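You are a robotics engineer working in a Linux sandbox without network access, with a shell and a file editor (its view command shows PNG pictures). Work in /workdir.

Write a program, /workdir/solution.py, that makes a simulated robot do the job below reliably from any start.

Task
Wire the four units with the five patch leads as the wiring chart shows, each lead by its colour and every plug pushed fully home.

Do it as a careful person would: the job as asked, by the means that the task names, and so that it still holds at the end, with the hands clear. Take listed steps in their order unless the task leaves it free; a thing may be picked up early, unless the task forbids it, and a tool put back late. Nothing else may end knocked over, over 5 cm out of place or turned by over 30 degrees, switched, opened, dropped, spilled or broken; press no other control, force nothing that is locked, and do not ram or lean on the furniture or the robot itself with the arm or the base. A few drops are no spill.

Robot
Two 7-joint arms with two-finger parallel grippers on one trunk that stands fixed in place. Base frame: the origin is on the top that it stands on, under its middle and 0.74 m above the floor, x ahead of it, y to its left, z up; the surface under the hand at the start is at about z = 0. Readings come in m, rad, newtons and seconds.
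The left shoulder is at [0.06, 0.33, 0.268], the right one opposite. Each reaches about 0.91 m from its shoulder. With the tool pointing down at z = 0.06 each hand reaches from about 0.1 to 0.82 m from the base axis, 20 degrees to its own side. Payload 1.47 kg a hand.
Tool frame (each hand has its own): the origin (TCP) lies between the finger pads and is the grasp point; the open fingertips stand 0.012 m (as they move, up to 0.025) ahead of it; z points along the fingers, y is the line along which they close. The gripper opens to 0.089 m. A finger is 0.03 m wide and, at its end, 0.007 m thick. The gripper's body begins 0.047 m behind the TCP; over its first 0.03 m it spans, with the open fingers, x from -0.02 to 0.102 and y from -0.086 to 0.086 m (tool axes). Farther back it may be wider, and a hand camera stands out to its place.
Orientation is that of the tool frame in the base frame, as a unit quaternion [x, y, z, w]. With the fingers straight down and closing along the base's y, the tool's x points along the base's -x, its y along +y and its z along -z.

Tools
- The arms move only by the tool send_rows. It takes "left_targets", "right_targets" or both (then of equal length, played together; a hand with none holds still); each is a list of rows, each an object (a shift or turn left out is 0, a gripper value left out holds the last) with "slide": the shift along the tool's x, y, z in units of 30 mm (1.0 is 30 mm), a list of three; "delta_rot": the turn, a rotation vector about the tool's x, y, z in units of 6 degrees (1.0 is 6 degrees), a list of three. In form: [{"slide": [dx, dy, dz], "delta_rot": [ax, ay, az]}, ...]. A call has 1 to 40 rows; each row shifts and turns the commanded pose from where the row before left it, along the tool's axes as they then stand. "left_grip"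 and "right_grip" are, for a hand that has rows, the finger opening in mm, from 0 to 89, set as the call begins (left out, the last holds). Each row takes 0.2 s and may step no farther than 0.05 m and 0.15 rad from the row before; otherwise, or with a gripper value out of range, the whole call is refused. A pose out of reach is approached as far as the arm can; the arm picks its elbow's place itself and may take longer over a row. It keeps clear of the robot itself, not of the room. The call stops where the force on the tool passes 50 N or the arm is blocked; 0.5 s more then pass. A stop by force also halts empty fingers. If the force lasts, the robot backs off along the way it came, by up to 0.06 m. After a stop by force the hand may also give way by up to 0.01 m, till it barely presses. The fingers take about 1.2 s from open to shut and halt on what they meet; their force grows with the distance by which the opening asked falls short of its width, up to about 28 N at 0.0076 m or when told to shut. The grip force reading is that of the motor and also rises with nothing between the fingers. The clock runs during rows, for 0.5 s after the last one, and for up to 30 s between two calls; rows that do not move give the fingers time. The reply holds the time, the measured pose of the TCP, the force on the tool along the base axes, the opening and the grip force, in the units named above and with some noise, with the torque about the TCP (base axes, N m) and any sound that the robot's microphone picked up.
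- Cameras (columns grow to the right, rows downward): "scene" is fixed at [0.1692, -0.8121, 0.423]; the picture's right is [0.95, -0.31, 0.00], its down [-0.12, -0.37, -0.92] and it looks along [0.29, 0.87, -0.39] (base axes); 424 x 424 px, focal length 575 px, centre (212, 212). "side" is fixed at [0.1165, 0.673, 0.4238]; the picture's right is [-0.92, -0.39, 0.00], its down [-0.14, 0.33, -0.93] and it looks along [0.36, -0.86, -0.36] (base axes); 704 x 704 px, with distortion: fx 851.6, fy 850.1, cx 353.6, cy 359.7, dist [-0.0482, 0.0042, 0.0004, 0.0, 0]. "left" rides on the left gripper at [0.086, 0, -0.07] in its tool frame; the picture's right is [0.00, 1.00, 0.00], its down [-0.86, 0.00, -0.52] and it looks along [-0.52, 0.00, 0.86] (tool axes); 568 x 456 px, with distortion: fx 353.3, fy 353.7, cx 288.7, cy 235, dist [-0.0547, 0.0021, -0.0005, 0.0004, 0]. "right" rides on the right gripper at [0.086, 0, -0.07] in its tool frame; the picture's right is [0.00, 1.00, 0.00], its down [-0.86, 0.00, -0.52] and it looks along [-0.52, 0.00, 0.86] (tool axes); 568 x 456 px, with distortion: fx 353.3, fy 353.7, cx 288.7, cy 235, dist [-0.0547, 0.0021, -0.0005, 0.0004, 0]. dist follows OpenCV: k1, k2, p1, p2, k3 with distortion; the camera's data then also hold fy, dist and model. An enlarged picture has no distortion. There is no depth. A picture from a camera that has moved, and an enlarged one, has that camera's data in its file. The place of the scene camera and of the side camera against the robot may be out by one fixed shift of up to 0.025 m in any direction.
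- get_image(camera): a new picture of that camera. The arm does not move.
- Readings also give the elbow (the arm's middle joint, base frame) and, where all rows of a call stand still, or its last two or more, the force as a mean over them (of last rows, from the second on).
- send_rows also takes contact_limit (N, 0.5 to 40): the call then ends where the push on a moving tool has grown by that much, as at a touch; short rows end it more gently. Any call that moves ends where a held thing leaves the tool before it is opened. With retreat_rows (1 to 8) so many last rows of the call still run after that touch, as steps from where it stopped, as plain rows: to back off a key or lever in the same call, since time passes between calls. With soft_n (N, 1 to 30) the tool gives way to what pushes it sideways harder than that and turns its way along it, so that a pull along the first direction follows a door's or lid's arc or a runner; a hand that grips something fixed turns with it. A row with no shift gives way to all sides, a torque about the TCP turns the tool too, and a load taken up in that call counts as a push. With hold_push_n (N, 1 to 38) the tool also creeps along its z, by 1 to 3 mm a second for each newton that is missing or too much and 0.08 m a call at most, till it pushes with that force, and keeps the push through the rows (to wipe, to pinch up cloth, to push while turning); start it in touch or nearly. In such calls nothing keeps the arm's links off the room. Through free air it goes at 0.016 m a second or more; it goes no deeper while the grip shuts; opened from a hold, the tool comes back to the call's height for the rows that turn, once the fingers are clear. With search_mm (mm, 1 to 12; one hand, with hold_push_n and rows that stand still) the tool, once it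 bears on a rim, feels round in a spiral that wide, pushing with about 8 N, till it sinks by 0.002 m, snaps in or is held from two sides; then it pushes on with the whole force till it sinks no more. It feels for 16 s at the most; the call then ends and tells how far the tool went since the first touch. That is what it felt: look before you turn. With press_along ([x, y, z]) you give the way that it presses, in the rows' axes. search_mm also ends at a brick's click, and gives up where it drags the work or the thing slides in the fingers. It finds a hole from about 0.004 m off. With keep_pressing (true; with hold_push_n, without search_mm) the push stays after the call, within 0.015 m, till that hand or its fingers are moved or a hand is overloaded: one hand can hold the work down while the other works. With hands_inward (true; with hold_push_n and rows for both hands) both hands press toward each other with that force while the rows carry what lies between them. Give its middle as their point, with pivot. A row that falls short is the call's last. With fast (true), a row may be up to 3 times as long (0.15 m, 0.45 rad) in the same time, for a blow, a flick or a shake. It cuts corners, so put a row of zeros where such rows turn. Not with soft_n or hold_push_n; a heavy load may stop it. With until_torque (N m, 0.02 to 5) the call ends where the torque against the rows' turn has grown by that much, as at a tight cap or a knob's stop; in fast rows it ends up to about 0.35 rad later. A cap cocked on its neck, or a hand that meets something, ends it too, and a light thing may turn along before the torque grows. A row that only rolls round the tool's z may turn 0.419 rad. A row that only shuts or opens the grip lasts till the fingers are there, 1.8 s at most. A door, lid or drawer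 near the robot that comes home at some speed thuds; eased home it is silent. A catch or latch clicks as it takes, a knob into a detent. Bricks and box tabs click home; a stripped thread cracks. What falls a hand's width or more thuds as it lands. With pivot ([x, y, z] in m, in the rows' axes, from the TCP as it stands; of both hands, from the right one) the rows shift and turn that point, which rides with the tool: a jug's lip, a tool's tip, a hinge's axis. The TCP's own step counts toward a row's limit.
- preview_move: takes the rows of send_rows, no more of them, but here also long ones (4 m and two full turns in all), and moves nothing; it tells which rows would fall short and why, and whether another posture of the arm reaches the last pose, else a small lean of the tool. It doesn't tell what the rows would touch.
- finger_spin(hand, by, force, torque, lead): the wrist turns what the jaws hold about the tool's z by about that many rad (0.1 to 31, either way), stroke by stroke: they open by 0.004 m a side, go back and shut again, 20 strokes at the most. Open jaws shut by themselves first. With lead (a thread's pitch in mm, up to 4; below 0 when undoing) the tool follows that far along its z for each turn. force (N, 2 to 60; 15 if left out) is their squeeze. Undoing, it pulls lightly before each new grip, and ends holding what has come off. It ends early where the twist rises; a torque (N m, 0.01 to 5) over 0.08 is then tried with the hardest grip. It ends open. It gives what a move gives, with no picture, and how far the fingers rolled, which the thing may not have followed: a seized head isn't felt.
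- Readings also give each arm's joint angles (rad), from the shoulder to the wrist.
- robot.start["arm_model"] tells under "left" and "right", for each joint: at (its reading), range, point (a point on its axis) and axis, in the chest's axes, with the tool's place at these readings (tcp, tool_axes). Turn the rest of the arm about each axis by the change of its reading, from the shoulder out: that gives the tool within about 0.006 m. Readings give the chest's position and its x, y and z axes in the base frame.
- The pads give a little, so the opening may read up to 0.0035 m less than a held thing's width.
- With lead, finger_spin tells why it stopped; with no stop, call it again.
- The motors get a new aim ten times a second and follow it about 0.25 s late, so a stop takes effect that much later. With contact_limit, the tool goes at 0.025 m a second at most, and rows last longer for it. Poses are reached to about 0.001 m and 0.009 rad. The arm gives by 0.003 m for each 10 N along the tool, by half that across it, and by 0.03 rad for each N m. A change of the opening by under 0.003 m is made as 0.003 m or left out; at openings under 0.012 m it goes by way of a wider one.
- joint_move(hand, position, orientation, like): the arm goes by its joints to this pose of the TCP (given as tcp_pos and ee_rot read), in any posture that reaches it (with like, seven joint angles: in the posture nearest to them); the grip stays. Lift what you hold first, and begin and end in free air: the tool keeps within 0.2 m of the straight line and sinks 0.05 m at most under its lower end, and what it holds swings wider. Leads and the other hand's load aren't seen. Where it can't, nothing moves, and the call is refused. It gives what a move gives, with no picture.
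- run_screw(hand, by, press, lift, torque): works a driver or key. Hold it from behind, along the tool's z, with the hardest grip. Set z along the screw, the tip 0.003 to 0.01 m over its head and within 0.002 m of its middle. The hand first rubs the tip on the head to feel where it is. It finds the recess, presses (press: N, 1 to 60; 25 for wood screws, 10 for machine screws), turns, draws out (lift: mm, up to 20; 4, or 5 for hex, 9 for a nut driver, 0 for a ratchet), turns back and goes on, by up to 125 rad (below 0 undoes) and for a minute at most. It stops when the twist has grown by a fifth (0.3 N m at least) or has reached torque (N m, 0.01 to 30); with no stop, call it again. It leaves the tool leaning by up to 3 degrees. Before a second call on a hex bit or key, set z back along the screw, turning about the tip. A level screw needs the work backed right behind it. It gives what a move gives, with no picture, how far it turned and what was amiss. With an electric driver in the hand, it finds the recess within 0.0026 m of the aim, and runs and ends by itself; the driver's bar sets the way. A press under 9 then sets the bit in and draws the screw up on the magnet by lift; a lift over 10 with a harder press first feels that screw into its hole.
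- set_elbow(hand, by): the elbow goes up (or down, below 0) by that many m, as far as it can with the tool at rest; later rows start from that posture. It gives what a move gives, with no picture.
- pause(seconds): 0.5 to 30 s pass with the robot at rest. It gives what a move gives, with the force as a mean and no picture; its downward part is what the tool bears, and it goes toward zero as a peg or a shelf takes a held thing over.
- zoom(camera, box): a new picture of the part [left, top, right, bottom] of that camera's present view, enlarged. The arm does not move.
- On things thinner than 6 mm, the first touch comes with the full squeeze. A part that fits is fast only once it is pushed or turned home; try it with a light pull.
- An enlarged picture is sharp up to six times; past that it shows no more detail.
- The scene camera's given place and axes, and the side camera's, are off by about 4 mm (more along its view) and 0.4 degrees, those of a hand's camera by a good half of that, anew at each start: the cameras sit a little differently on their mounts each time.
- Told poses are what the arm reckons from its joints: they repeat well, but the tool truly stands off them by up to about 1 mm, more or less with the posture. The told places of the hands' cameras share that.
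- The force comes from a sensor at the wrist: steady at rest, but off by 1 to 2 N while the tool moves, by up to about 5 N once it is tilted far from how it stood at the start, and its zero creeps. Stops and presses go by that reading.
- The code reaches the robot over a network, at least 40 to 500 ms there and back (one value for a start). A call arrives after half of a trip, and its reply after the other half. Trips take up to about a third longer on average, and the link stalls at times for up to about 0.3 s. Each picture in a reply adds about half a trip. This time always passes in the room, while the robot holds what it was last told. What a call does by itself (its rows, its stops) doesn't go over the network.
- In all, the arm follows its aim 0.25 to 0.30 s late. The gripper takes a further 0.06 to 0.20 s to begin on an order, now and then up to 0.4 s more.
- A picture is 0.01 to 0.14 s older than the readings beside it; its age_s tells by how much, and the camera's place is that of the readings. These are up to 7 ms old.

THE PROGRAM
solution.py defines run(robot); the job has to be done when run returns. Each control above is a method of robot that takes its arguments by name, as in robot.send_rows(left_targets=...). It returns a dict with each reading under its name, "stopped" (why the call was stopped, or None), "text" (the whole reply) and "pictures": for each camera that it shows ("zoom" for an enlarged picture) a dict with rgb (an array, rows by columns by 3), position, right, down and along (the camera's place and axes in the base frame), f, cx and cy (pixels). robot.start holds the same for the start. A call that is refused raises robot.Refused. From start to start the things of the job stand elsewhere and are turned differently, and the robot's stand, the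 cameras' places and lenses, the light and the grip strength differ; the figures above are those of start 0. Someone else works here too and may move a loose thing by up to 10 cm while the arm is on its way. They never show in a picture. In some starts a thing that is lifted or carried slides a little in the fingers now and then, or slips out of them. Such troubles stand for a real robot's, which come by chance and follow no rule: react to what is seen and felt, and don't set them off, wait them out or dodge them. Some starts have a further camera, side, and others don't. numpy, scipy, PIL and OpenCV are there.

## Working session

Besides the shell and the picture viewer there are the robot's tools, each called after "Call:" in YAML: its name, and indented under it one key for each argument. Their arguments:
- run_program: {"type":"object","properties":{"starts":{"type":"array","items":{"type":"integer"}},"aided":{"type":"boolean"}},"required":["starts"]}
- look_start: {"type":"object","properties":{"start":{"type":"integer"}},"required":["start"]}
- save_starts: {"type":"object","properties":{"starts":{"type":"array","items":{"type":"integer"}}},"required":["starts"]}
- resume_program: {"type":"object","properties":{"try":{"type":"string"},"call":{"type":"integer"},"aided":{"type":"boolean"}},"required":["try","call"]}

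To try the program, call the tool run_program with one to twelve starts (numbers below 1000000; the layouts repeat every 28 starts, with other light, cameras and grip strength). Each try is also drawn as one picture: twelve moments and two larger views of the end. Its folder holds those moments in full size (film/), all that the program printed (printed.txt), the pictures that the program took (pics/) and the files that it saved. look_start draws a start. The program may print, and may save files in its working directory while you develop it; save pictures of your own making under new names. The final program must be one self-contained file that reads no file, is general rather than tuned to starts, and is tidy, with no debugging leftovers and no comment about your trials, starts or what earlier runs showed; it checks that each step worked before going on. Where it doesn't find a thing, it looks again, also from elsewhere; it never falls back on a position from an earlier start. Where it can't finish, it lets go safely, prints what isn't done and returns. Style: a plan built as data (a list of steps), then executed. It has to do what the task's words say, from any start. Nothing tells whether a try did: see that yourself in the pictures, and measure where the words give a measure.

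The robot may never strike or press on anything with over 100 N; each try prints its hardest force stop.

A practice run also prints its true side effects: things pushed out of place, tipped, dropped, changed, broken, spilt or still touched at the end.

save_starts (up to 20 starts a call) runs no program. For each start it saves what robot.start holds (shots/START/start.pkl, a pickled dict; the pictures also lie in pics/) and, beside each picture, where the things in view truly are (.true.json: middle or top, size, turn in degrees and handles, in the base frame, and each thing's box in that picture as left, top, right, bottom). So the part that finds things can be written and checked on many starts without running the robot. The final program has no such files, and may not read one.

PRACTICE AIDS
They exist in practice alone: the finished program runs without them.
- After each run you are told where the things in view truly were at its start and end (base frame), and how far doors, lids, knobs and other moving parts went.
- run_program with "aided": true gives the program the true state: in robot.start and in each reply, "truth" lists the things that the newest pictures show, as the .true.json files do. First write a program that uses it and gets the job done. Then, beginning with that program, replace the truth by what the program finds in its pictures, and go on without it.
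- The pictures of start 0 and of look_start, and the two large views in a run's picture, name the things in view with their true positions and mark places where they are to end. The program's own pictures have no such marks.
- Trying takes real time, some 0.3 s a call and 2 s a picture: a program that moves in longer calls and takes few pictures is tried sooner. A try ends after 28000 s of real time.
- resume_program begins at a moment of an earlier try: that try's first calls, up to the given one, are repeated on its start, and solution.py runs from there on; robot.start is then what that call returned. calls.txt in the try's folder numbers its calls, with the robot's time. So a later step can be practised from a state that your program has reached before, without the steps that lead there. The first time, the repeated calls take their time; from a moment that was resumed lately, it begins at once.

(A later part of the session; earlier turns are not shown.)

View /workdir/tmp/a.png

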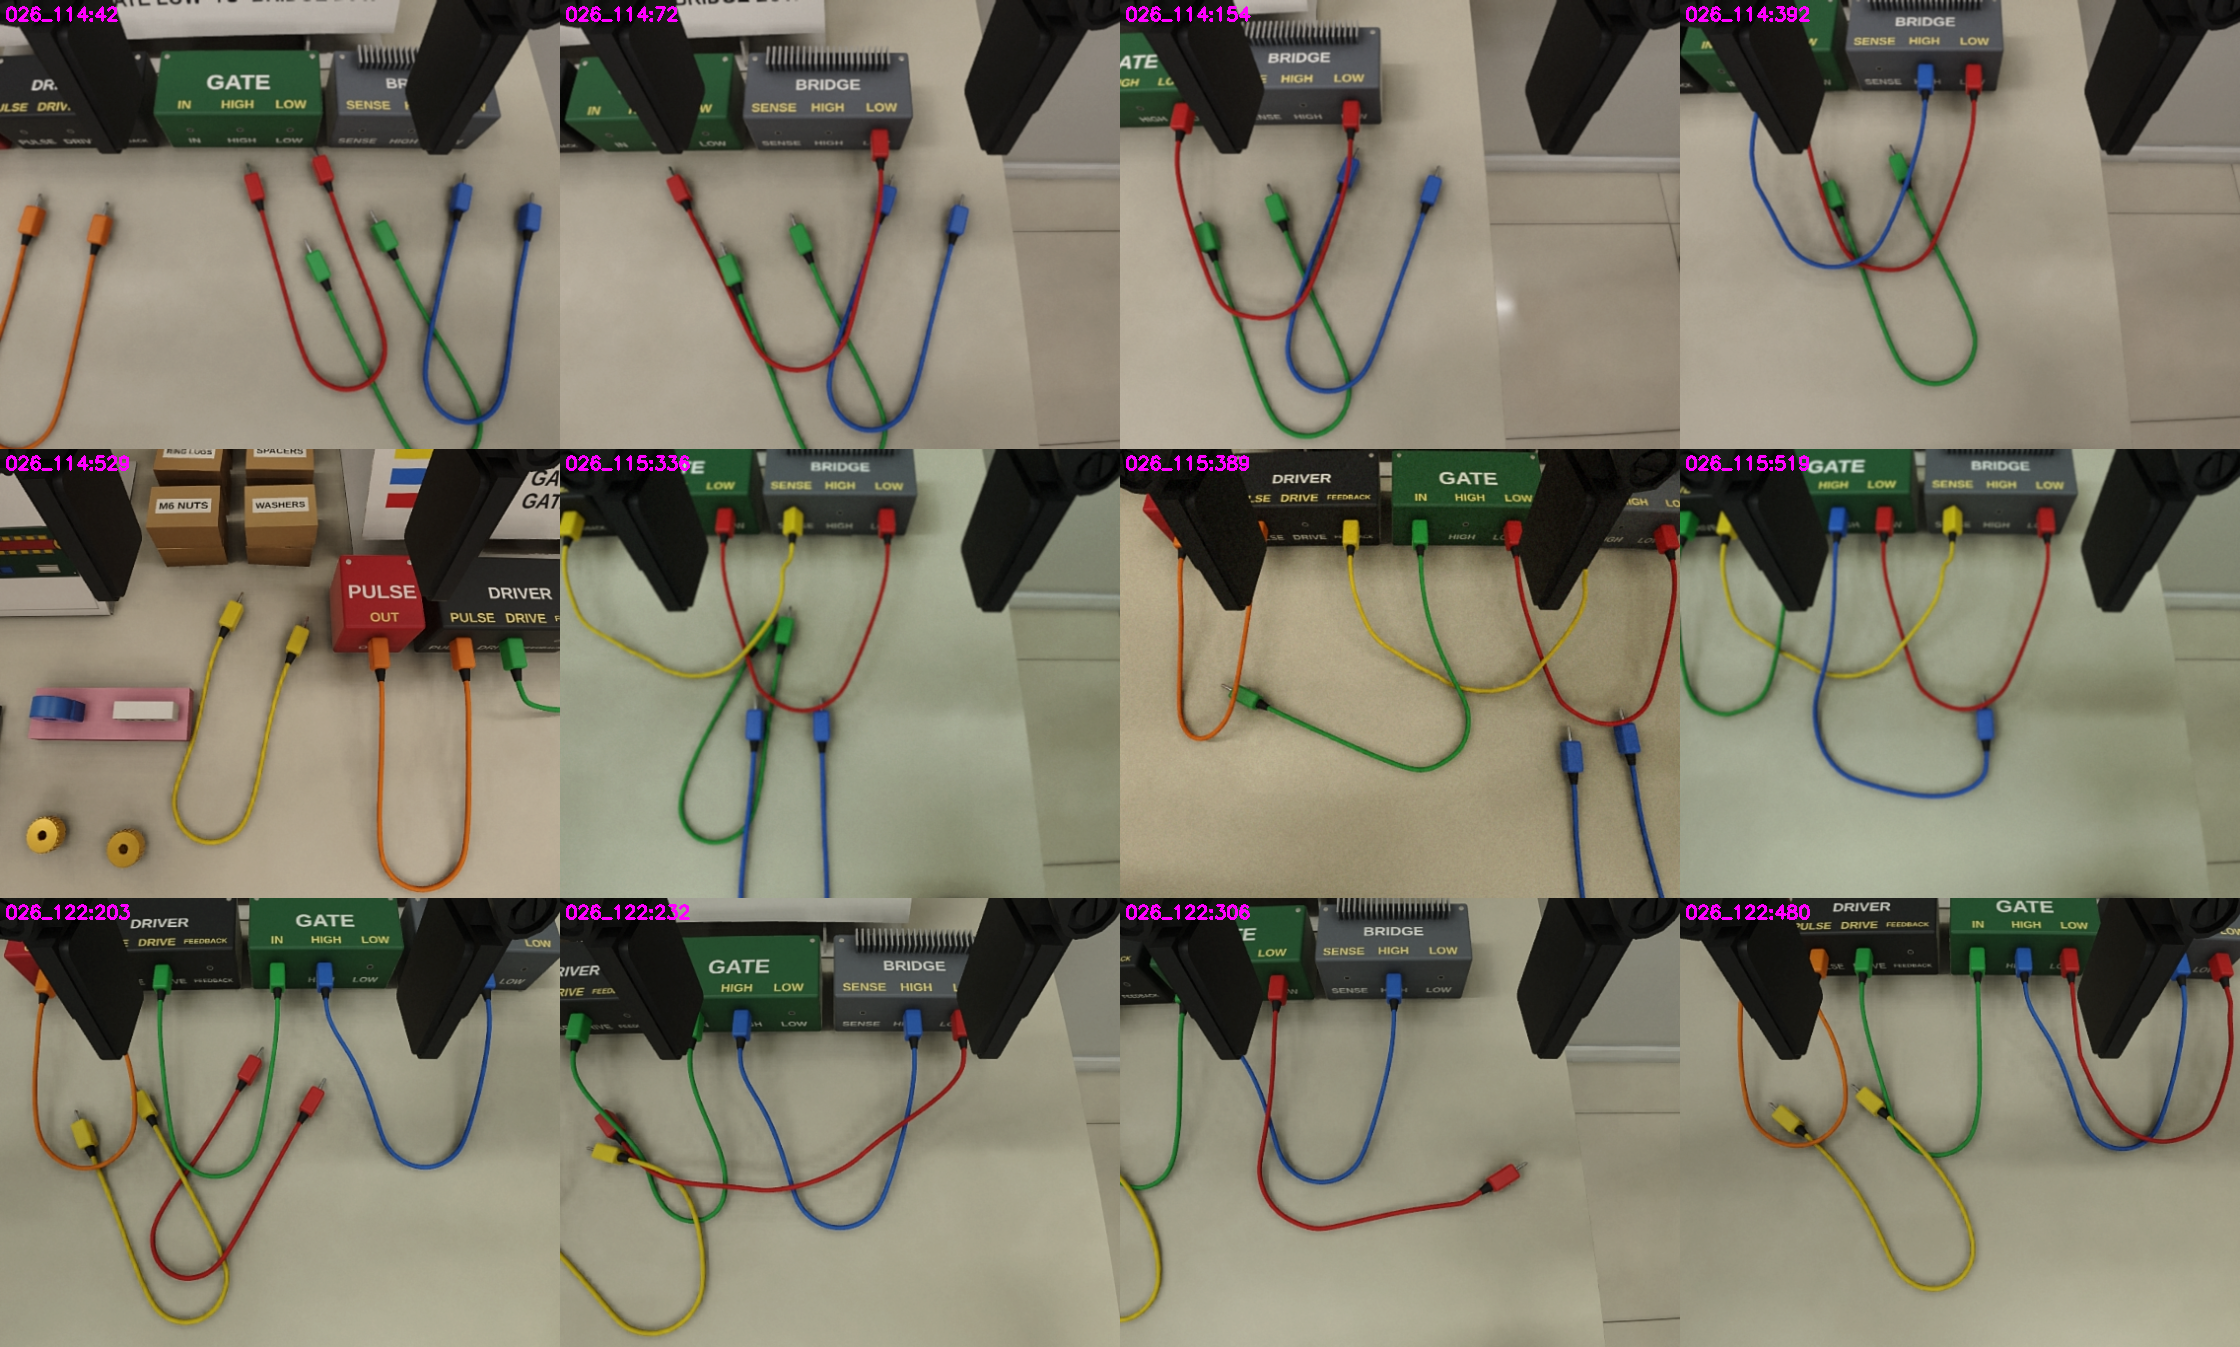

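```bash
cd /workdir && cp -r src tmp/src_v7 && ls src tmp/src_v6 && wc -l src/*.py tmp/src_v6/*.py && cat build.sh && cat tmp/src_v6/10_vision.py
```

```text
src:
10_vision.py
20_find.py
30_arms.py
35_grasp.py
40_job.py
90_main.py

tmp/src_v6:
10_vision.py
20_find.py
30_arms.py
35_grasp.py
40_job.py
90_main.py
   294 src/10_vision.py
   346 src/20_find.py
   158 src/30_arms.py
   139 src/35_grasp.py
   664 src/40_job.py
    51 src/90_main.py
   293 tmp/src_v6/10_vision.py
   346 tmp/src_v6/20_find.py
   157 tmp/src_v6/30_arms.py
   149 tmp/src_v6/35_grasp.py
   677 tmp/src_v6/40_job.py
    51 tmp/src_v6/90_main.py
  3325 total
#!/bin/bash
# build.sh dev [extra.py] | final
cd /workdir
if [ "$1" = final ]; then cat src/*.py | grep -v '#DBG' > solution.py; else cat src/*.py $2 tmp/hook.py > solution.py; fi
python3 -c "import ast;ast.parse(open('solution.py').read())" && wc -l solution.py
"""Wire the four units with the five patch leads as the wiring chart shows.

The hands' cameras find the sockets, read the chart and find the plugs. From these a plan is built, one
step for each lead. Each plug is taken from above, measured in the fingers, pushed home and checked.
"""
import copy
import itertools
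from collections import Counter, deque
from dataclasses import dataclass, field, replace
from functools import partial

import cv2
import numpy as np
from scipy.ndimage import gaussian_filter1d, map_coordinates
from scipy.optimize import least_squares
from scipy.signal import find_peaks
from scipy.spatial.transform import Rotation

MM = 1e-3
DEG = np.pi / 180
UP = np.array([0.0, 0.0, 1.0])
SIDE = {"left": 1, "right": -1}

# The labels of pixels: a lead's colour (by its hue in degrees), dark, plain or hidden.
HUES = {"red": (-14, 10), "orange": (15, 36), "yellow": (44, 66), "green": (115, 160), "blue": (205, 240)}
COLOURS = list(HUES)
DARK = len(COLOURS)
PLAIN = DARK + 1
HIDDEN = -1

# A lead. A plug's frame lies in the middle of its body, with x along the pin.
BODY_HALF = np.array([13.0, 7.0, 7.0]) * MM
BODY_ROUND = 2.5 * MM
BODY_DIAGONAL = 19.5 * MM
PIN_LENGTH = 14 * MM
BOOT_END = -23 * MM
BOOT_RADII = (4.45 * MM, 2.8 * MM)
CORD_RADIUS = 2 * MM
CORD_LENGTH = 0.36

# The units.
SOCKET_HEIGHT = 36 * MM
RING_RADIUS = 2.5 * MM
UNIT_HEIGHT = 58 * MM
UNIT_DEPTH = 75 * MM
UNIT_MARGIN = 31 * MM

# The gripper, in the tool frame.
CAMERA_MOUNT = np.array([0.0854, 0.0, -0.0696])
CAMERA_AXES = np.array([[0.0, 1.0, 0.0], [-0.8561, 0.0, -0.5168], [-0.5168, 0.0, 0.8561]])
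FINGER_HALF = 15 * MM
OPEN_TIP = 11.3 * MM
SHUT_TIP = 25.2 * MM


class Trouble(Exception):
    """A step did not work."""


# ---------------------------------------------------------------- geometry

def unit(v):
    return v / np.linalg.norm(v, axis=-1, keepdims=True)


def wrap(angle):
    return (angle + np.pi) % (2 * np.pi) - np.pi


def turn(axis, angle):
    return Rotation.from_euler(axis, angle).as_matrix()


def heading(yaw):
    return np.stack([np.cos(yaw), np.sin(yaw), np.zeros_like(yaw)], -1)


def grid(*axes):
    return np.stack(np.meshgrid(*axes, indexing="ij"), -1).reshape(-1, len(axes))


def apart(a, b):
    """The level distance between points."""
    return np.linalg.norm((np.asarray(a) - b)[..., :2], axis=-1)


@dataclass(eq=False)
class Pose:
    p: np.ndarray
    R: np.ndarray

    def __matmul__(self, other):
        return Pose(self.p + self.R @ other.p, self.R @ other.R)

    def inverse(self):
        return Pose(-self.R.T @ self.p, self.R.T)

    def apply(self, points):
        return np.asarray(points) @ self.R.T + self.p

    def shifted(self, shift):
        return Pose(self.p + shift, self.R)

    def at_height(self, z):
        return self.shifted((z - self.p[2]) * UP)

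    def level(self):
        return level_pose(self.p, self.yaw)

    def nudged(self, change):
        """This pose, shifted and turned along its own axes."""
        return self @ Pose(np.asarray(change[:3], float), Rotation.from_rotvec(change[3:]).as_matrix())

    @property
    def yaw(self):
        return np.arctan2(-self.R[0, 1], self.R[1, 1])

    @property
    def tilt(self):
        """Of a tool: how far its fingers lean forward."""
        return np.arctan2(self.R[:, 2] @ heading(self.yaw), -self.R[2, 2])


def level_pose(p, yaw):
    return Pose(np.array(p, float), turn("z", yaw))


def tool_pose(p, yaw=0.0, tilt=0.0):
    """The tool pointing down with its camera behind it, headed along yaw, its fingers leaning forward by tilt."""
    return Pose(np.array(p, float), turn("z", yaw) @ turn("y", np.pi - tilt))


def body_points():
    around = np.unique(unit(grid(*[np.linspace(0, 1, 3)] * 3)[1:]).round(6), axis=0)
    corner = BODY_HALF - BODY_ROUND + BODY_ROUND * around
    return np.vstack([corner * signs for signs in itertools.product((-1, 1), repeat=3)])


def ring_points(x, radius, count=16):
    angle = np.arange(count) * 2 * np.pi / count
    return np.c_[np.full(count, x), radius * np.cos(angle), radius * np.sin(angle)]


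BODY = body_points()
ROLLED_BODY = BODY @ turn("x", 45 * DEG)
BOOT = np.vstack([ring_points(-BODY_HALF[0], BOOT_RADII[0]), ring_points(BOOT_END, BOOT_RADII[1])])
PIN_TIP = np.array([BODY_HALF[0] + PIN_LENGTH, 0, 0])


# ---------------------------------------------------------------- pictures

def table_colour(rgb):
    pixels = rgb.reshape(-1, 3)[::7].astype(np.float32)
    high, low = pixels.max(1), pixels.min(1)
    pale = (high - low < 0.36 * high) & (high > 0.5 * np.percentile(high, 95))
    return np.median(pixels[pale] if pale.any() else pixels, axis=0) + 1e-3


def sample(image, pixels):
    if image.ndim == 3:
        return np.stack([sample(image[..., channel], pixels) for channel in range(3)], -1)
    return map_coordinates(image, [pixels[..., 1], pixels[..., 0]], order=1, mode="nearest")


def disc(radius):
    return cv2.getStructuringElement(cv2.MORPH_ELLIPSE, (2 * radius + 1,) * 2)


class View:
    """A picture from a hand's camera, balanced on the table's colour, with a label for each pixel."""

    def __init__(self, picture, tcp, mount, white=None):
        u, _, vt = np.linalg.svd(np.array([picture[axis] for axis in ("right", "down", "along")], float))
        self.R = u @ vt
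        self.tool = Pose(np.array(tcp, float), self.R.T @ CAMERA_AXES)
        self.p = self.tool.apply(mount)
        self.f = np.array([picture["f"], picture.get("fy", picture["f"])], float)
        self.centre = np.array([picture["cx"], picture["cy"]], float)
        self.dist = np.array(picture.get("dist", np.zeros(5)), float)
        self.white = table_colour(picture["rgb"]) if white is None else white
        self.rgb = cv2.GaussianBlur((picture["rgb"] / self.white).astype(np.float32), (0, 0), 0.6)
        hue, saturation, self.value = cv2.split(cv2.cvtColor(self.rgb, cv2.COLOR_RGB2HSV))
        self.paleness = self.rgb.min(2)
        hue = (hue + 60) % 360 - 60
        vivid = (saturation > 0.42) & (self.value * saturation > 0.17)
        self.labels = np.where(self.value < 0.42, DARK, PLAIN).astype(np.int8)
        for index, (low, high) in enumerate(HUES.values()):
            self.labels[vivid & (hue > low) & (hue < high)] = index

    def project(self, points):
        local = (np.asarray(points) - self.p) @ self.R.T
        xy = np.clip(local[..., :2] / np.maximum(local[..., 2:], 1e-3), -1.5, 1.5)
        x, y = xy[..., 0], xy[..., 1]
        k1, k2, p1, p2, k3 = self.dist
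        r2 = x * x + y * y
        radial = 1 + r2 * (k1 + r2 * (k2 + r2 * k3))
        bent = np.stack([x * radial + 2 * p1 * x * y + p2 * (r2 + 2 * x * x),
                         y * radial + p1 * (r2 + 2 * y * y) + 2 * p2 * x * y], -1)
        return bent * self.f + self.centre

    def back_project(self, pixels, z):
        """The points at this height that these pixels show."""
        matrix = np.array([[self.f[0], 0, self.centre[0]], [0, self.f[1], self.centre[1]], [0, 0, 1]])
        xy = cv2.undistortPoints(np.asarray(pixels, float).reshape(-1, 1, 2), matrix, self.dist)[:, 0]
        rays = np.c_[xy, np.ones(len(xy))] @ self.R
        return self.p + rays * (z - self.p[2]) / np.minimum(rays[:, 2:], -1e-3)

    def scale(self, point):
        """Pixels per metre at that point."""
        return self.f[0] / max((point - self.p) @ self.R[2], 0.01)

    def label_of(self, pixels):
        u, v = np.rint(pixels[..., 0]).astype(int), np.rint(pixels[..., 1]).astype(int)
        height, width = self.labels.shape
        inside = (u >= 0) & (u < width) & (v >= 0) & (v < height)
        return np.where(inside, self.labels[np.clip(v, 0, height - 1), np.clip(u, 0, width - 1)], HIDDEN)

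    def label_at(self, points):
        return self.label_of(self.project(points))

    def mask(self, colour):
        """The pixels of this colour, without the thin fringes where two other colours meet."""
        return cv2.morphologyEx((self.labels == COLOURS.index(colour)).astype(np.uint8), cv2.MORPH_OPEN, disc(1))

    def without(self, pixels):
        view = copy.copy(self)
        view.labels = np.where(pixels, HIDDEN, self.labels).astype(np.int8)
        return view

    def only(self, colour):
        """This view without what the other leads cover."""
        others = cv2.dilate(sum(self.mask(other) for other in COLOURS if other != colour), disc(1))
        return self.without((others > 0) & (self.labels != COLOURS.index(colour)))

    def hull(self, points):
        return cv2.convexHull(self.project(points).astype(np.float32))

    def covered(self, points):
        """The pixels that the convex solid with these corners covers."""
        corners = np.rint(self.hull(points)).astype(np.int32)
        return cv2.fillConvexPoly(np.zeros(self.labels.shape, np.uint8), corners, 1) > 0

    def hide(self, points):
        self.labels[self.covered(points)] = HIDDEN

    def hide_fingers(self, opening):
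        tip = SHUT_TIP if opening < 0.06 else OPEN_TIP + 2 * MM
        across = (-FINGER_HALF - MM, FINGER_HALF + MM)
        for side in (-1, 1):
            pad = grid(across, side * (opening / 2 + np.array([-MM, 15 * MM])), (tip + MM, tip - 42 * MM))
            link = grid(across, side * (opening / 2 + np.array([0, 55 * MM])), [tip - 70 * MM])
            self.hide(self.tool.apply(pad))
            self.hide(self.tool.apply(np.vstack([pad[1::2], link])))


def share(views, points, labels, unseen=0.0):
    """The part of these points (along the last axis but one) that shows any of the labels, where they are seen."""
    found = np.array([view.label_at(points) for view in views])
    seen = (found != HIDDEN).sum((0, -1))
    return np.where(seen > points.shape[-2] / 2, np.isin(found, labels).sum((0, -1)) / np.maximum(seen, 1), unseen)


def find_mount(pictures, opening):
    """Where a camera truly sits on its gripper, from the outlines of the open fingers in its pictures; or None."""
    picture = dict(pictures[0], rgb=np.max([each["rgb"] for each in pictures], axis=0))
    picture.update(zip(("right", "down", "along"), CAMERA_AXES))
    view = View(picture, np.zeros(3), CAMERA_MOUNT)
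    marks = []
    for side in (-1, 1):
        y = side * opening / 2
        marks += [([x, y, OPEN_TIP], [1, 0, 0], [0, 0, 1]) for x in np.linspace(-9, 10, 12) * MM]
        marks += [([-FINGER_HALF, y, z], [0, 0, 1], [-1, 0, 0]) for z in np.linspace(-18, 6, 16) * MM]
        marks += [([FINGER_HALF, y + side * out, OPEN_TIP], [0, 1, 0], [1, 0, 1])
                  for out in np.linspace(3.4, 5.6, 6) * MM]
    points, along, outward = (np.array(column, float) for column in zip(*marks))
    shift = np.zeros(3)
    for reach in (24, 8, 3):
        pixels = view.project(points - shift)
        normals = unit(view.project(points - shift + along * MM) - pixels)[:, ::-1] * [-1, 1]
        normals *= np.sign(((view.project(points - shift + outward * MM) - pixels) * normals).sum(1))[:, None]
        lines = pixels[:, None] + np.arange(-reach - 3, reach + 3.1, 0.25)[:, None] * normals[:, None]
        profiles = sample(view.value, lines)
        on_finger = np.maximum.accumulate(profiles, 1)[:, :-22] < 0.42
        rise = gaussian_filter1d(profiles, 3, axis=1, order=1)[:, 11:-11] * on_finger
        found = rise.max(1) > 0.012
        if found.mean() < 0.5:
            return None
        edges = lines[np.arange(len(lines)), rise.argmax(1) + 11]
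        fit = least_squares(lambda x: ((view.project(points - x * MM) - edges) * normals).sum(1)[found],
                            shift / MM, loss="cauchy", f_scale=0.5)
        shift = fit.x * MM
    return CAMERA_MOUNT + shift if np.median(abs(fit.fun)) < 0.7 else None
```

```bash
cd /workdir && cat tmp/src_v6/20_find.py
```

```text
# ---------------------------------------------------------------- the units and the chart

@dataclass
class Rack:
    """The row of units: its sockets from left to right, and the way into them."""
    sockets: np.ndarray
    yaw: float

    def seat(self, socket):
        """The pose of a plug that is home in this socket."""
        return level_pose(self.sockets[socket] - BODY_HALF[0] * heading(self.yaw), self.yaw)

    def depth(self, points):
        """How far these points lie beyond the units' faces."""
        return (points - self.sockets.mean(0)) @ heading(self.yaw)

    def bench(self):
        """Spots on the table before the units where a plug may be laid."""
        length = apart(self.sockets[0], self.sockets[-1])
        spots = grid(np.arange(-0.28, -0.055, 0.01), np.arange(-0.07, length + 0.06, 0.01), [BODY_HALF[2]])
        return level_pose(self.sockets[-1] * [1, 1, 0], self.yaw).apply(spots)

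    def solid(self, count=2):
        length = apart(self.sockets[0], self.sockets[-1])
        box = grid(np.linspace(0, UNIT_DEPTH, 2 + count // 8), np.linspace(-UNIT_MARGIN, length + UNIT_MARGIN, count),
                   (0, UNIT_HEIGHT))
        return level_pose(self.sockets[-1] * [1, 1, 0], self.yaw).apply(box)


def ring_scores(view, centres):
    """How much a socket, a pale ring round a dark hole, stands out at each of these places."""
    ring, hole, face = (sample(view.paleness, view.project(centres[:, None] + ring_points(0, radius, count)))
                        for radius, count in ((RING_RADIUS, 16), (0.8 * MM, 4), (4.6 * MM, 16)))
    ring = ring.reshape(-1, 8, 2).mean(2)
    around = np.maximum(hole.max(1), 0.7 * face.mean(1))
    return (ring.min(1) + ring.mean(1)) / 2 - around - 1.5 * face.std(1)


def best_ring(view, near, reach):
    """The best socket within reach of a point, at that point's height, and its score."""
    for step, span in ((0.5 * MM, reach), (0.1 * MM, 0.5 * MM)):
        offsets = np.arange(-span, span + step / 2, step)
        centres = near + grid(offsets, offsets, [0])
        scores = ring_scores(view, centres)
        near = centres[scores.argmax()]
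    return near, scores.max()


def find_rings(view):
    """Places at the sockets' height where the view shows something like a socket."""
    hollow = cv2.GaussianBlur(cv2.morphologyEx(view.paleness, cv2.MORPH_BLACKHAT, np.ones((7, 7))), (0, 0), 1.2)
    peaks = (hollow == cv2.dilate(hollow, np.ones((5, 5)))) & (hollow > 0.03) & (view.labels != HIDDEN)
    places = view.back_project(np.argwhere(peaks)[:, ::-1], SOCKET_HEIGHT)
    places = places[apart(places, view.p) < 0.33]
    rings = [best_ring(view, place, 1.5 * MM) for place in places[ring_scores(view, places) > -0.1]]
    return [place for place, score in rings if score > 0.04]


def crossing(eyes, targets):
    """The point nearest to the lines of sight from these eyes to these targets."""
    rays = unit(targets - eyes)
    across = np.eye(3) - rays[:, :, None] * rays[:, None, :]
    return np.linalg.solve(across.sum(0), (across @ eyes[:, :, None]).sum(0))[:, 0]


def find_rack(views, count):
    """The straight row of that many sockets, each seen in two views or more; or None."""
    rings = sorted(((place, view.p) for view in views for place in find_rings(view)), key=lambda ring: -ring[0][1])
    if len(rings) < 2 * count:
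        return None
    places, eyes = (np.array(column) for column in zip(*rings))
    rows = {tuple(np.flatnonzero(abs((places - place) @ heading(yaw)) < 3 * MM))
            for place in places for yaw in np.arange(-8, 8.1, 0.25) * DEG}
    for row in map(np.array, sorted(rows, key=len, reverse=True)):
        groups = np.split(row, np.flatnonzero(np.diff(places[row, 1]) < -9 * MM) + 1)
        groups = [group for group in groups if np.ptp(eyes[group, 1]) > 0.03]
        if len(groups) != count:
            continue
        sockets = np.array([crossing(eyes[group], places[group]) for group in groups])
        if np.diff(sockets[:, 1]).max() < -0.025 and abs(sockets[:, 2] - SOCKET_HEIGHT).max() < 10 * MM:
            slope, offset = np.polyfit(sockets[:, 1], sockets[:, 0], 1)
            y = sockets[:, 1]
            return Rack(np.c_[offset + slope * y, y, np.full(count, SOCKET_HEIGHT)], -np.arctan(slope))
    return None


def chart_colours(view):
    """The colours of the lines that leave the chart's terminals, from left to right; none if in doubt."""
    votes = Counter()
    for row in view.labels[:, ::-1]:
        runs = [(label, len(list(run))) for label, run in itertools.groupby(row)]
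        lines = tuple(COLOURS[label] for label, length in runs if 0 <= label < DARK and length <= 9)
        if sorted(lines) == sorted(COLOURS * 2):
            votes[lines] += 1
    if not votes or max(votes.values()) < max(4, 0.7 * votes.total()):
        return ()
    return votes.most_common(1)[0][0]


# ---------------------------------------------------------------- plugs and cords

ON_BODY = grid((-10, -5, 0, 5, 10), (-4.5, 0, 4.5), [2]) * MM
ON_BOOT = grid((-16.5, -19, -21), (-1.5, 1.5), [0.5]) * MM
ON_CORD = grid((-27, -31), [0], [-0.5]) * MM
BESIDE = np.vstack([grid((-9, 0, 9), (-13.5, 13.5), [0]), grid([20], (-4, 4), [0]), grid([-21], (-8, 8), [0])]) * MM
AROUND = grid(np.arange(-120, 61, 2), np.arange(-50, 51, 2), [0]) * MM
HEIGHTS = np.arange(-10, 51, 2.5) * MM
LYING = np.array([4 * MM, 4 * MM, 0.7 * MM, 5 * DEG, 4 * DEG, 12 * DEG])
SEATED = np.array([4 * MM, 1 * MM, 0.3 * MM, 5 * DEG, 0.5 * DEG, 0.5 * DEG])


def outline(view, pose, shape, count):
    """Points of a convex shape on its outline in the view, with the outward normals in the picture."""
    pixels = view.project(pose.apply(shape))
    start = cv2.convexHull(pixels.astype(np.float32), returnPoints=False)[:, 0]
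    end = np.roll(start, -1)
    edges = pixels[end] - pixels[start]
    lengths = np.linalg.norm(edges, axis=1) + 1e-9
    along = (np.arange(count) + 0.5) / count * lengths.sum()
    k = np.searchsorted(np.cumsum(lengths), along)
    part = (1 - (np.cumsum(lengths)[k] - along) / lengths[k])[:, None]
    points = shape[start[k]] * (1 - part) + shape[end[k]] * part
    normals = edges[k][:, ::-1] * [1, -1] / lengths[k][:, None]
    outward = ((pixels[start[k]] - pixels.mean(0)) * normals).sum(1) > 0
    return points, np.where(outward[:, None], normals, -normals)


def match_edges(view, pose, shape, label, others, reach, count):
    """Where the outline of a shape truly lies: the nearest step, along each normal, from its label to any other.
    Returns the shape's points, the normals, the edges found, and how many points could be seen at all."""
    points, normals = outline(view, pose, shape, count)
    pixels = view.project(pose.apply(points))
    scale = view.scale(pose.p)
    hull = view.hull(pose.apply(others))
    free = np.array([cv2.pointPolygonTest(hull, (float(u), float(v)), True) < -0.3 * MM * scale for u, v in pixels])
    free &= view.label_of(pixels) != HIDDEN
    points, normals, pixels = points[free], normals[free], pixels[free]
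    step = max(0.25, 0.04 * MM * scale)
    rim = int(max(1.5, 0.7 * MM * scale) / step)
    half = int(reach * scale / step) + rim
    offsets = np.arange(-half, half + 1) * step
    lines = pixels[:, None] + offsets[:, None] * normals[:, None]
    labels = view.label_of(lines)
    total = np.cumsum(np.where(labels == HIDDEN, 0.5, labels == label), axis=1)
    contrast = (2 * total[:, rim:-rim] - total[:, :-2 * rim] - total[:, 2 * rim:]) / rim
    best = np.argmax(contrast - 0.3 * abs(offsets[rim:-rim]) / (reach * scale), axis=1)
    rows = np.arange(len(best))
    found = contrast[rows, best] > 0.7
    colours = sample(view.rgb, lines[rows[:, None], best[:, None] + np.arange(2 * rim + 1)])
    change = colours[:, -1:] - colours[:, :1]
    beyond = ((colours - colours[:, :1]) * change).sum(2) / ((change * change).sum(2) + 1e-6)
    middle = offsets[best] + step * ((1 - np.clip(beyond, 0, 1)).sum(1) - 0.5)
    edges = pixels + middle[:, None] * normals
    return points[found], normals[found], edges[found], len(found)


def fit_outlines(views, colour, body, guess, freedom):
    """Lay the outlines of a plug's body and boot on the views. freedom is how far each of the guess's
    six coordinates may be out. Returns the pose and the share of the body's outline that agrees with it."""
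    change = np.zeros(6)
    for reach in np.array([4, 2, 1.2]) * MM:
        pose = guess.nudged(change * freedom)
        bodies = [(view, *match_edges(view, pose, body, COLOURS.index(colour), BOOT, reach, 60)) for view in views]
        boots = [(view, *match_edges(view, pose, BOOT, DARK, body * 0.9, reach, 20)) for view in views]

        def misses(x, matches):
            trial = guess.nudged(x * freedom)
            return np.concatenate([((view.project(trial.apply(points)) - edges) * normals).sum(1) / view.scale(pose.p)
                                   for view, points, normals, edges, _ in matches])

        def residuals(x):
            miss = misses(x, bodies + boots) / (0.25 * reach)
            return np.r_[np.sign(miss) * np.sqrt(np.log1p(miss ** 2)), x]

        change = least_squares(residuals, change, max_nfev=12).x
    agreement = (abs(misses(change, bodies)) < 0.9 * MM).sum() / max(30, sum(match[-1] for match in bodies))
    return guess.nudged(change * freedom), agreement


def fit_plug(views, colour, guess, freedom):
    """The pose of a plug near this guess, flat or rolled onto an edge by its cord, and how well the views agree."""
    views = [view for view in views if (view.label_at(guess.apply(ON_BODY)) != HIDDEN).mean() > 0.3]
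    if not views:
        return guess, 0.0
    flat = fit_outlines(views, colour, BODY, guess, freedom)
    if flat[1] > 0.85:
        return flat
    rolled = fit_outlines(views, colour, ROLLED_BODY, guess.at_height(max(guess.p[2], BODY_DIAGONAL / 2)), freedom)
    return rolled if rolled[1] > max(0.6, flat[1] + 0.15) else flat


def plug_scores(views, colour, places, yaws):
    """How well a plug lying flat at each place, with each yaw, explains the views."""
    label = COLOURS.index(colour)

    def part(marks, wanted, unseen):
        turned = np.array([marks @ turn("z", yaw).T for yaw in yaws])
        return share(views, places[:, None, None] + turned, wanted, unseen)

    return (0.5 * part(ON_BODY, label, 0) + 0.35 * part(ON_BOOT, DARK, 0.5) + 0.15 * part(ON_CORD, label, 0.5)
            - 0.5 * part(BESIDE, label, 0.2))


def has_tail(views, colour, plug, unseen):
    """Whether the views show a boot or a cord behind this plug, as they don't behind other things of its colour."""
    boot, cord = share(views, plug.apply(ON_BOOT), DARK, unseen), share(views, plug.apply(ON_CORD), COLOURS.index(colour))
    return max(boot, cord) > 0.4


def find_plugs(views, colour, rack):
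    """The loose plugs of this colour in the views, the clearest first."""
    views = [view.only(colour) for view in views]
    places = []
    for view in views:
        size = max(3, round(8 * MM * view.f[0] / view.p[2]))
        own, seen = (cv2.blur(pixels.astype(np.float32), (size, size))
                     for pixels in (view.labels == COLOURS.index(colour), view.labels != HIDDEN))
        dense = own > np.maximum(0.75 * seen, 0.3)
        if dense.any():
            places.append(view.back_project(np.argwhere(dense)[::3, ::-1], BODY_HALF[2]))
    if not places:
        return []
    places = np.unique(np.rint(np.vstack(places)[:, :2] / (3 * MM)), axis=0) * 3 * MM
    places = np.c_[places, np.full(len(places), BODY_HALF[2])]
    beside = abs(places[:, 1] - np.clip(places[:, 1], *rack.sockets[[-1, 0], 1])) > UNIT_MARGIN + 4 * MM
    places = places[(rack.depth(places) < UNIT_DEPTH * beside) & (apart(places, rack.sockets.mean(0)) < 0.5)]
    yaws = np.arange(-180, 180, 12) * DEG
    scores = plug_scores(views, colour, places, yaws)
    plugs = {}
    for _ in range(4):
        if not scores.size or scores.max() < 0.5:
            break
        place, yaw = np.unravel_index(scores.argmax(), scores.shape)
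        pose, agreement = fit_plug(views, colour, level_pose(places[place], yaws[yaw]), LYING)
        scores[apart(places, places[place]) < 13 * MM] = 0
        new = all(apart(pose.p, other.p) > 12 * MM for other in plugs)
        if new and agreement > 0.45 and has_tail(views, colour, pose, 0):
            plugs[pose] = agreement
    return sorted(plugs, key=plugs.get, reverse=True)


def cords_near(views, place, plugs):
    """Points of the cords round a level place, in its frame, and their labels: at each spot, the middle of the
    heights at which the views agree on a cord. plugs lists the colours and poses of what is no cord."""
    points = place.at_height(0).apply(AROUND)[:, None] + HEIGHTS[:, None] * UP
    found = []
    for view in sorted(views, key=lambda view: np.linalg.norm(view.p - place.p))[:3]:
        for colour, plug in plugs:
            solid = view.covered(plug.apply(np.vstack([BODY, BOOT]) * [1.1, 1.25, 1.25]))
            view = view.without(solid & np.isin(view.labels, (COLOURS.index(colour), DARK)))
        found.append(view.label_at(points))
    found = np.array(found)
    cords, labels = [], []
    for label in range(DARK):
        agreed = ((found == label).sum(0) >= 2) & (found < DARK).all(0)
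        spots = agreed.sum(1) >= 2
        heights = agreed[spots] @ HEIGHTS / agreed[spots].sum(1)
        cords.append(AROUND[spots] + (np.maximum(heights, CORD_RADIUS) - place.p[2])[:, None] * UP)
        labels += [label] * spots.sum()
    return np.vstack(cords), np.array(labels, int)


def lies_over(view, upper, lower):
    """Whether the view shows the cord of the one colour cutting across that of the other."""
    pieces = view.mask(lower)
    pieces |= cv2.dilate(pieces, disc(7)) & (view.labels == DARK) & ~cv2.dilate(view.mask(upper), disc(3))
    count, index = cv2.connectedComponents(pieces)
    sizes = np.bincount(index[view.mask(lower) > 0], minlength=count)
    long = np.isin(index, np.flatnonzero(sizes > 30))
    bridges = cv2.dilate(view.mask(upper), disc(4)) & cv2.dilate(long.astype(np.uint8), disc(14))
    return len(np.unique(cv2.connectedComponents(long | bridges)[1][long])) < len(np.unique(index[long]))


def enclosed(views, place, colour):
    """Whether the cord of this colour passes both to the left and to the right of that place."""
    line = grid([0], np.arange(0, 0.2, MM), [0])
    return all(any((view.label_at(place + side * line) == COLOURS.index(colour)).sum() > 2 for view in views)
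               for side in (-1, 1))


def rearmost_bend(view, colour, near):
    """The point of this cord that lies farthest back on the table; or None."""
    _, index, boxes, _ = cv2.connectedComponentsWithStats(view.mask(colour))
    long = np.flatnonzero(boxes[1:, 2:4].max(1) > 40) + 1
    if not long.size:
        return None
    points = view.back_project(np.argwhere(np.isin(index, long))[:, ::-1], CORD_RADIUS)
    points = points[apart(points, near) < 0.8 * CORD_LENGTH]
    return np.median(points[points[:, 0] < points[:, 0].min() + 2 * MM], axis=0) if len(points) else None


def measure_held(view, colour, expected, rolled):
    """The pose of the plug in the fingers, from four edges along it: both ends of the boot and of the body."""
    ray = unit(expected.p - view.p)
    onward = unit(np.cross(expected.R[:, 1], -ray))
    step = 0.05 * MM
    steps = np.arange(-32 * MM, 28 * MM, step)

    def line(aside):
        return view.project(expected.p + aside * expected.R[:, 1] + steps[:, None] * onward)

    def edges(*asides):
        colours = np.mean([sample(view.rgb, line(aside)) for aside in asides], axis=0)
        slope = np.linalg.norm(gaussian_filter1d(colours, 4, axis=0, order=1), axis=1) * MM / step
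        return steps[find_peaks(slope, height=0.25, prominence=0.2)[0]]

    def ends(aside, label, near, candidates):
        """The bounds of the stretch with this label, set on the edges near them; NaN if there is no such stretch."""
        inside = view.label_of(line(aside)) == label
        bounds = steps[np.flatnonzero(np.diff(np.r_[False, inside[:-1], False]))].reshape(-1, 2)
        bounds = bounds[np.diff(bounds)[:, 0] > 3 * MM]
        if not len(bounds) or not len(candidates):
            return np.full(2, np.nan)
        bounds = bounds[abs(bounds.mean(1) - near).argmin()]
        misses = abs(candidates - bounds[:, None])
        return np.where(misses.min(1) < 1.2 * MM, candidates[misses.argmin(1)], bounds)

    boot = ends(0, DARK, -10 * MM, edges(-0.6 * MM, 0.6 * MM))
    rears = [ends(aside, COLOURS.index(colour), boot[1] + 5 * MM, edges(aside))[0] for aside in (-5.2 * MM, 5.2 * MM)]
    rears = [rear for rear in (*rears, np.mean(rears)) if np.isfinite(rear + boot.sum())]
    fronts = [edge for edge in edges(-3.6 * MM, 3.6 * MM) if edge > boot[1] + 10 * MM]
    if not rears or not fronts:
        raise Trouble(f"the {colour} plug is not seen in the fingers")
    if np.ptp(rears) < 0.6 * MM:
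        rears = rears[-1:]
    length, _, height = BODY_HALF - BODY_ROUND
    low, high = (-1.2 * MM, 2.8 * MM) if rolled else (-height, height)
    marks = np.array([[BOOT_END, 0, CORD_RADIUS], [-BODY_HALF[0], 0, BOOT_RADII[0]],
                      [-length, 0, low], [length, 0, high]])

    def pose_at(x):
        return expected.nudged([x[0] * MM, 0, x[1] * MM, 0, x[2] * DEG, 0])

    def residuals(x, rear, front):
        rays = pose_at(x).apply(marks) - view.p
        seen = [*boot, rear + BODY_ROUND - 0.1 * MM, front - BODY_ROUND]
        misses = rays @ onward / (rays @ ray) * np.linalg.norm(expected.p - view.p) - seen
        return np.r_[misses / (0.15 * MM), x / [2.5, 0.6, 6]]

    fits = [least_squares(residuals, np.zeros(3), args=pair) for pair in itertools.product(rears, fronts)]
    fit = min(fits, key=lambda each: each.cost)
    if abs(fit.fun[:4]).max() > 5:
        raise Trouble(f"the {colour} plug lies oddly in the fingers")
    return pose_at(fit.x)
```

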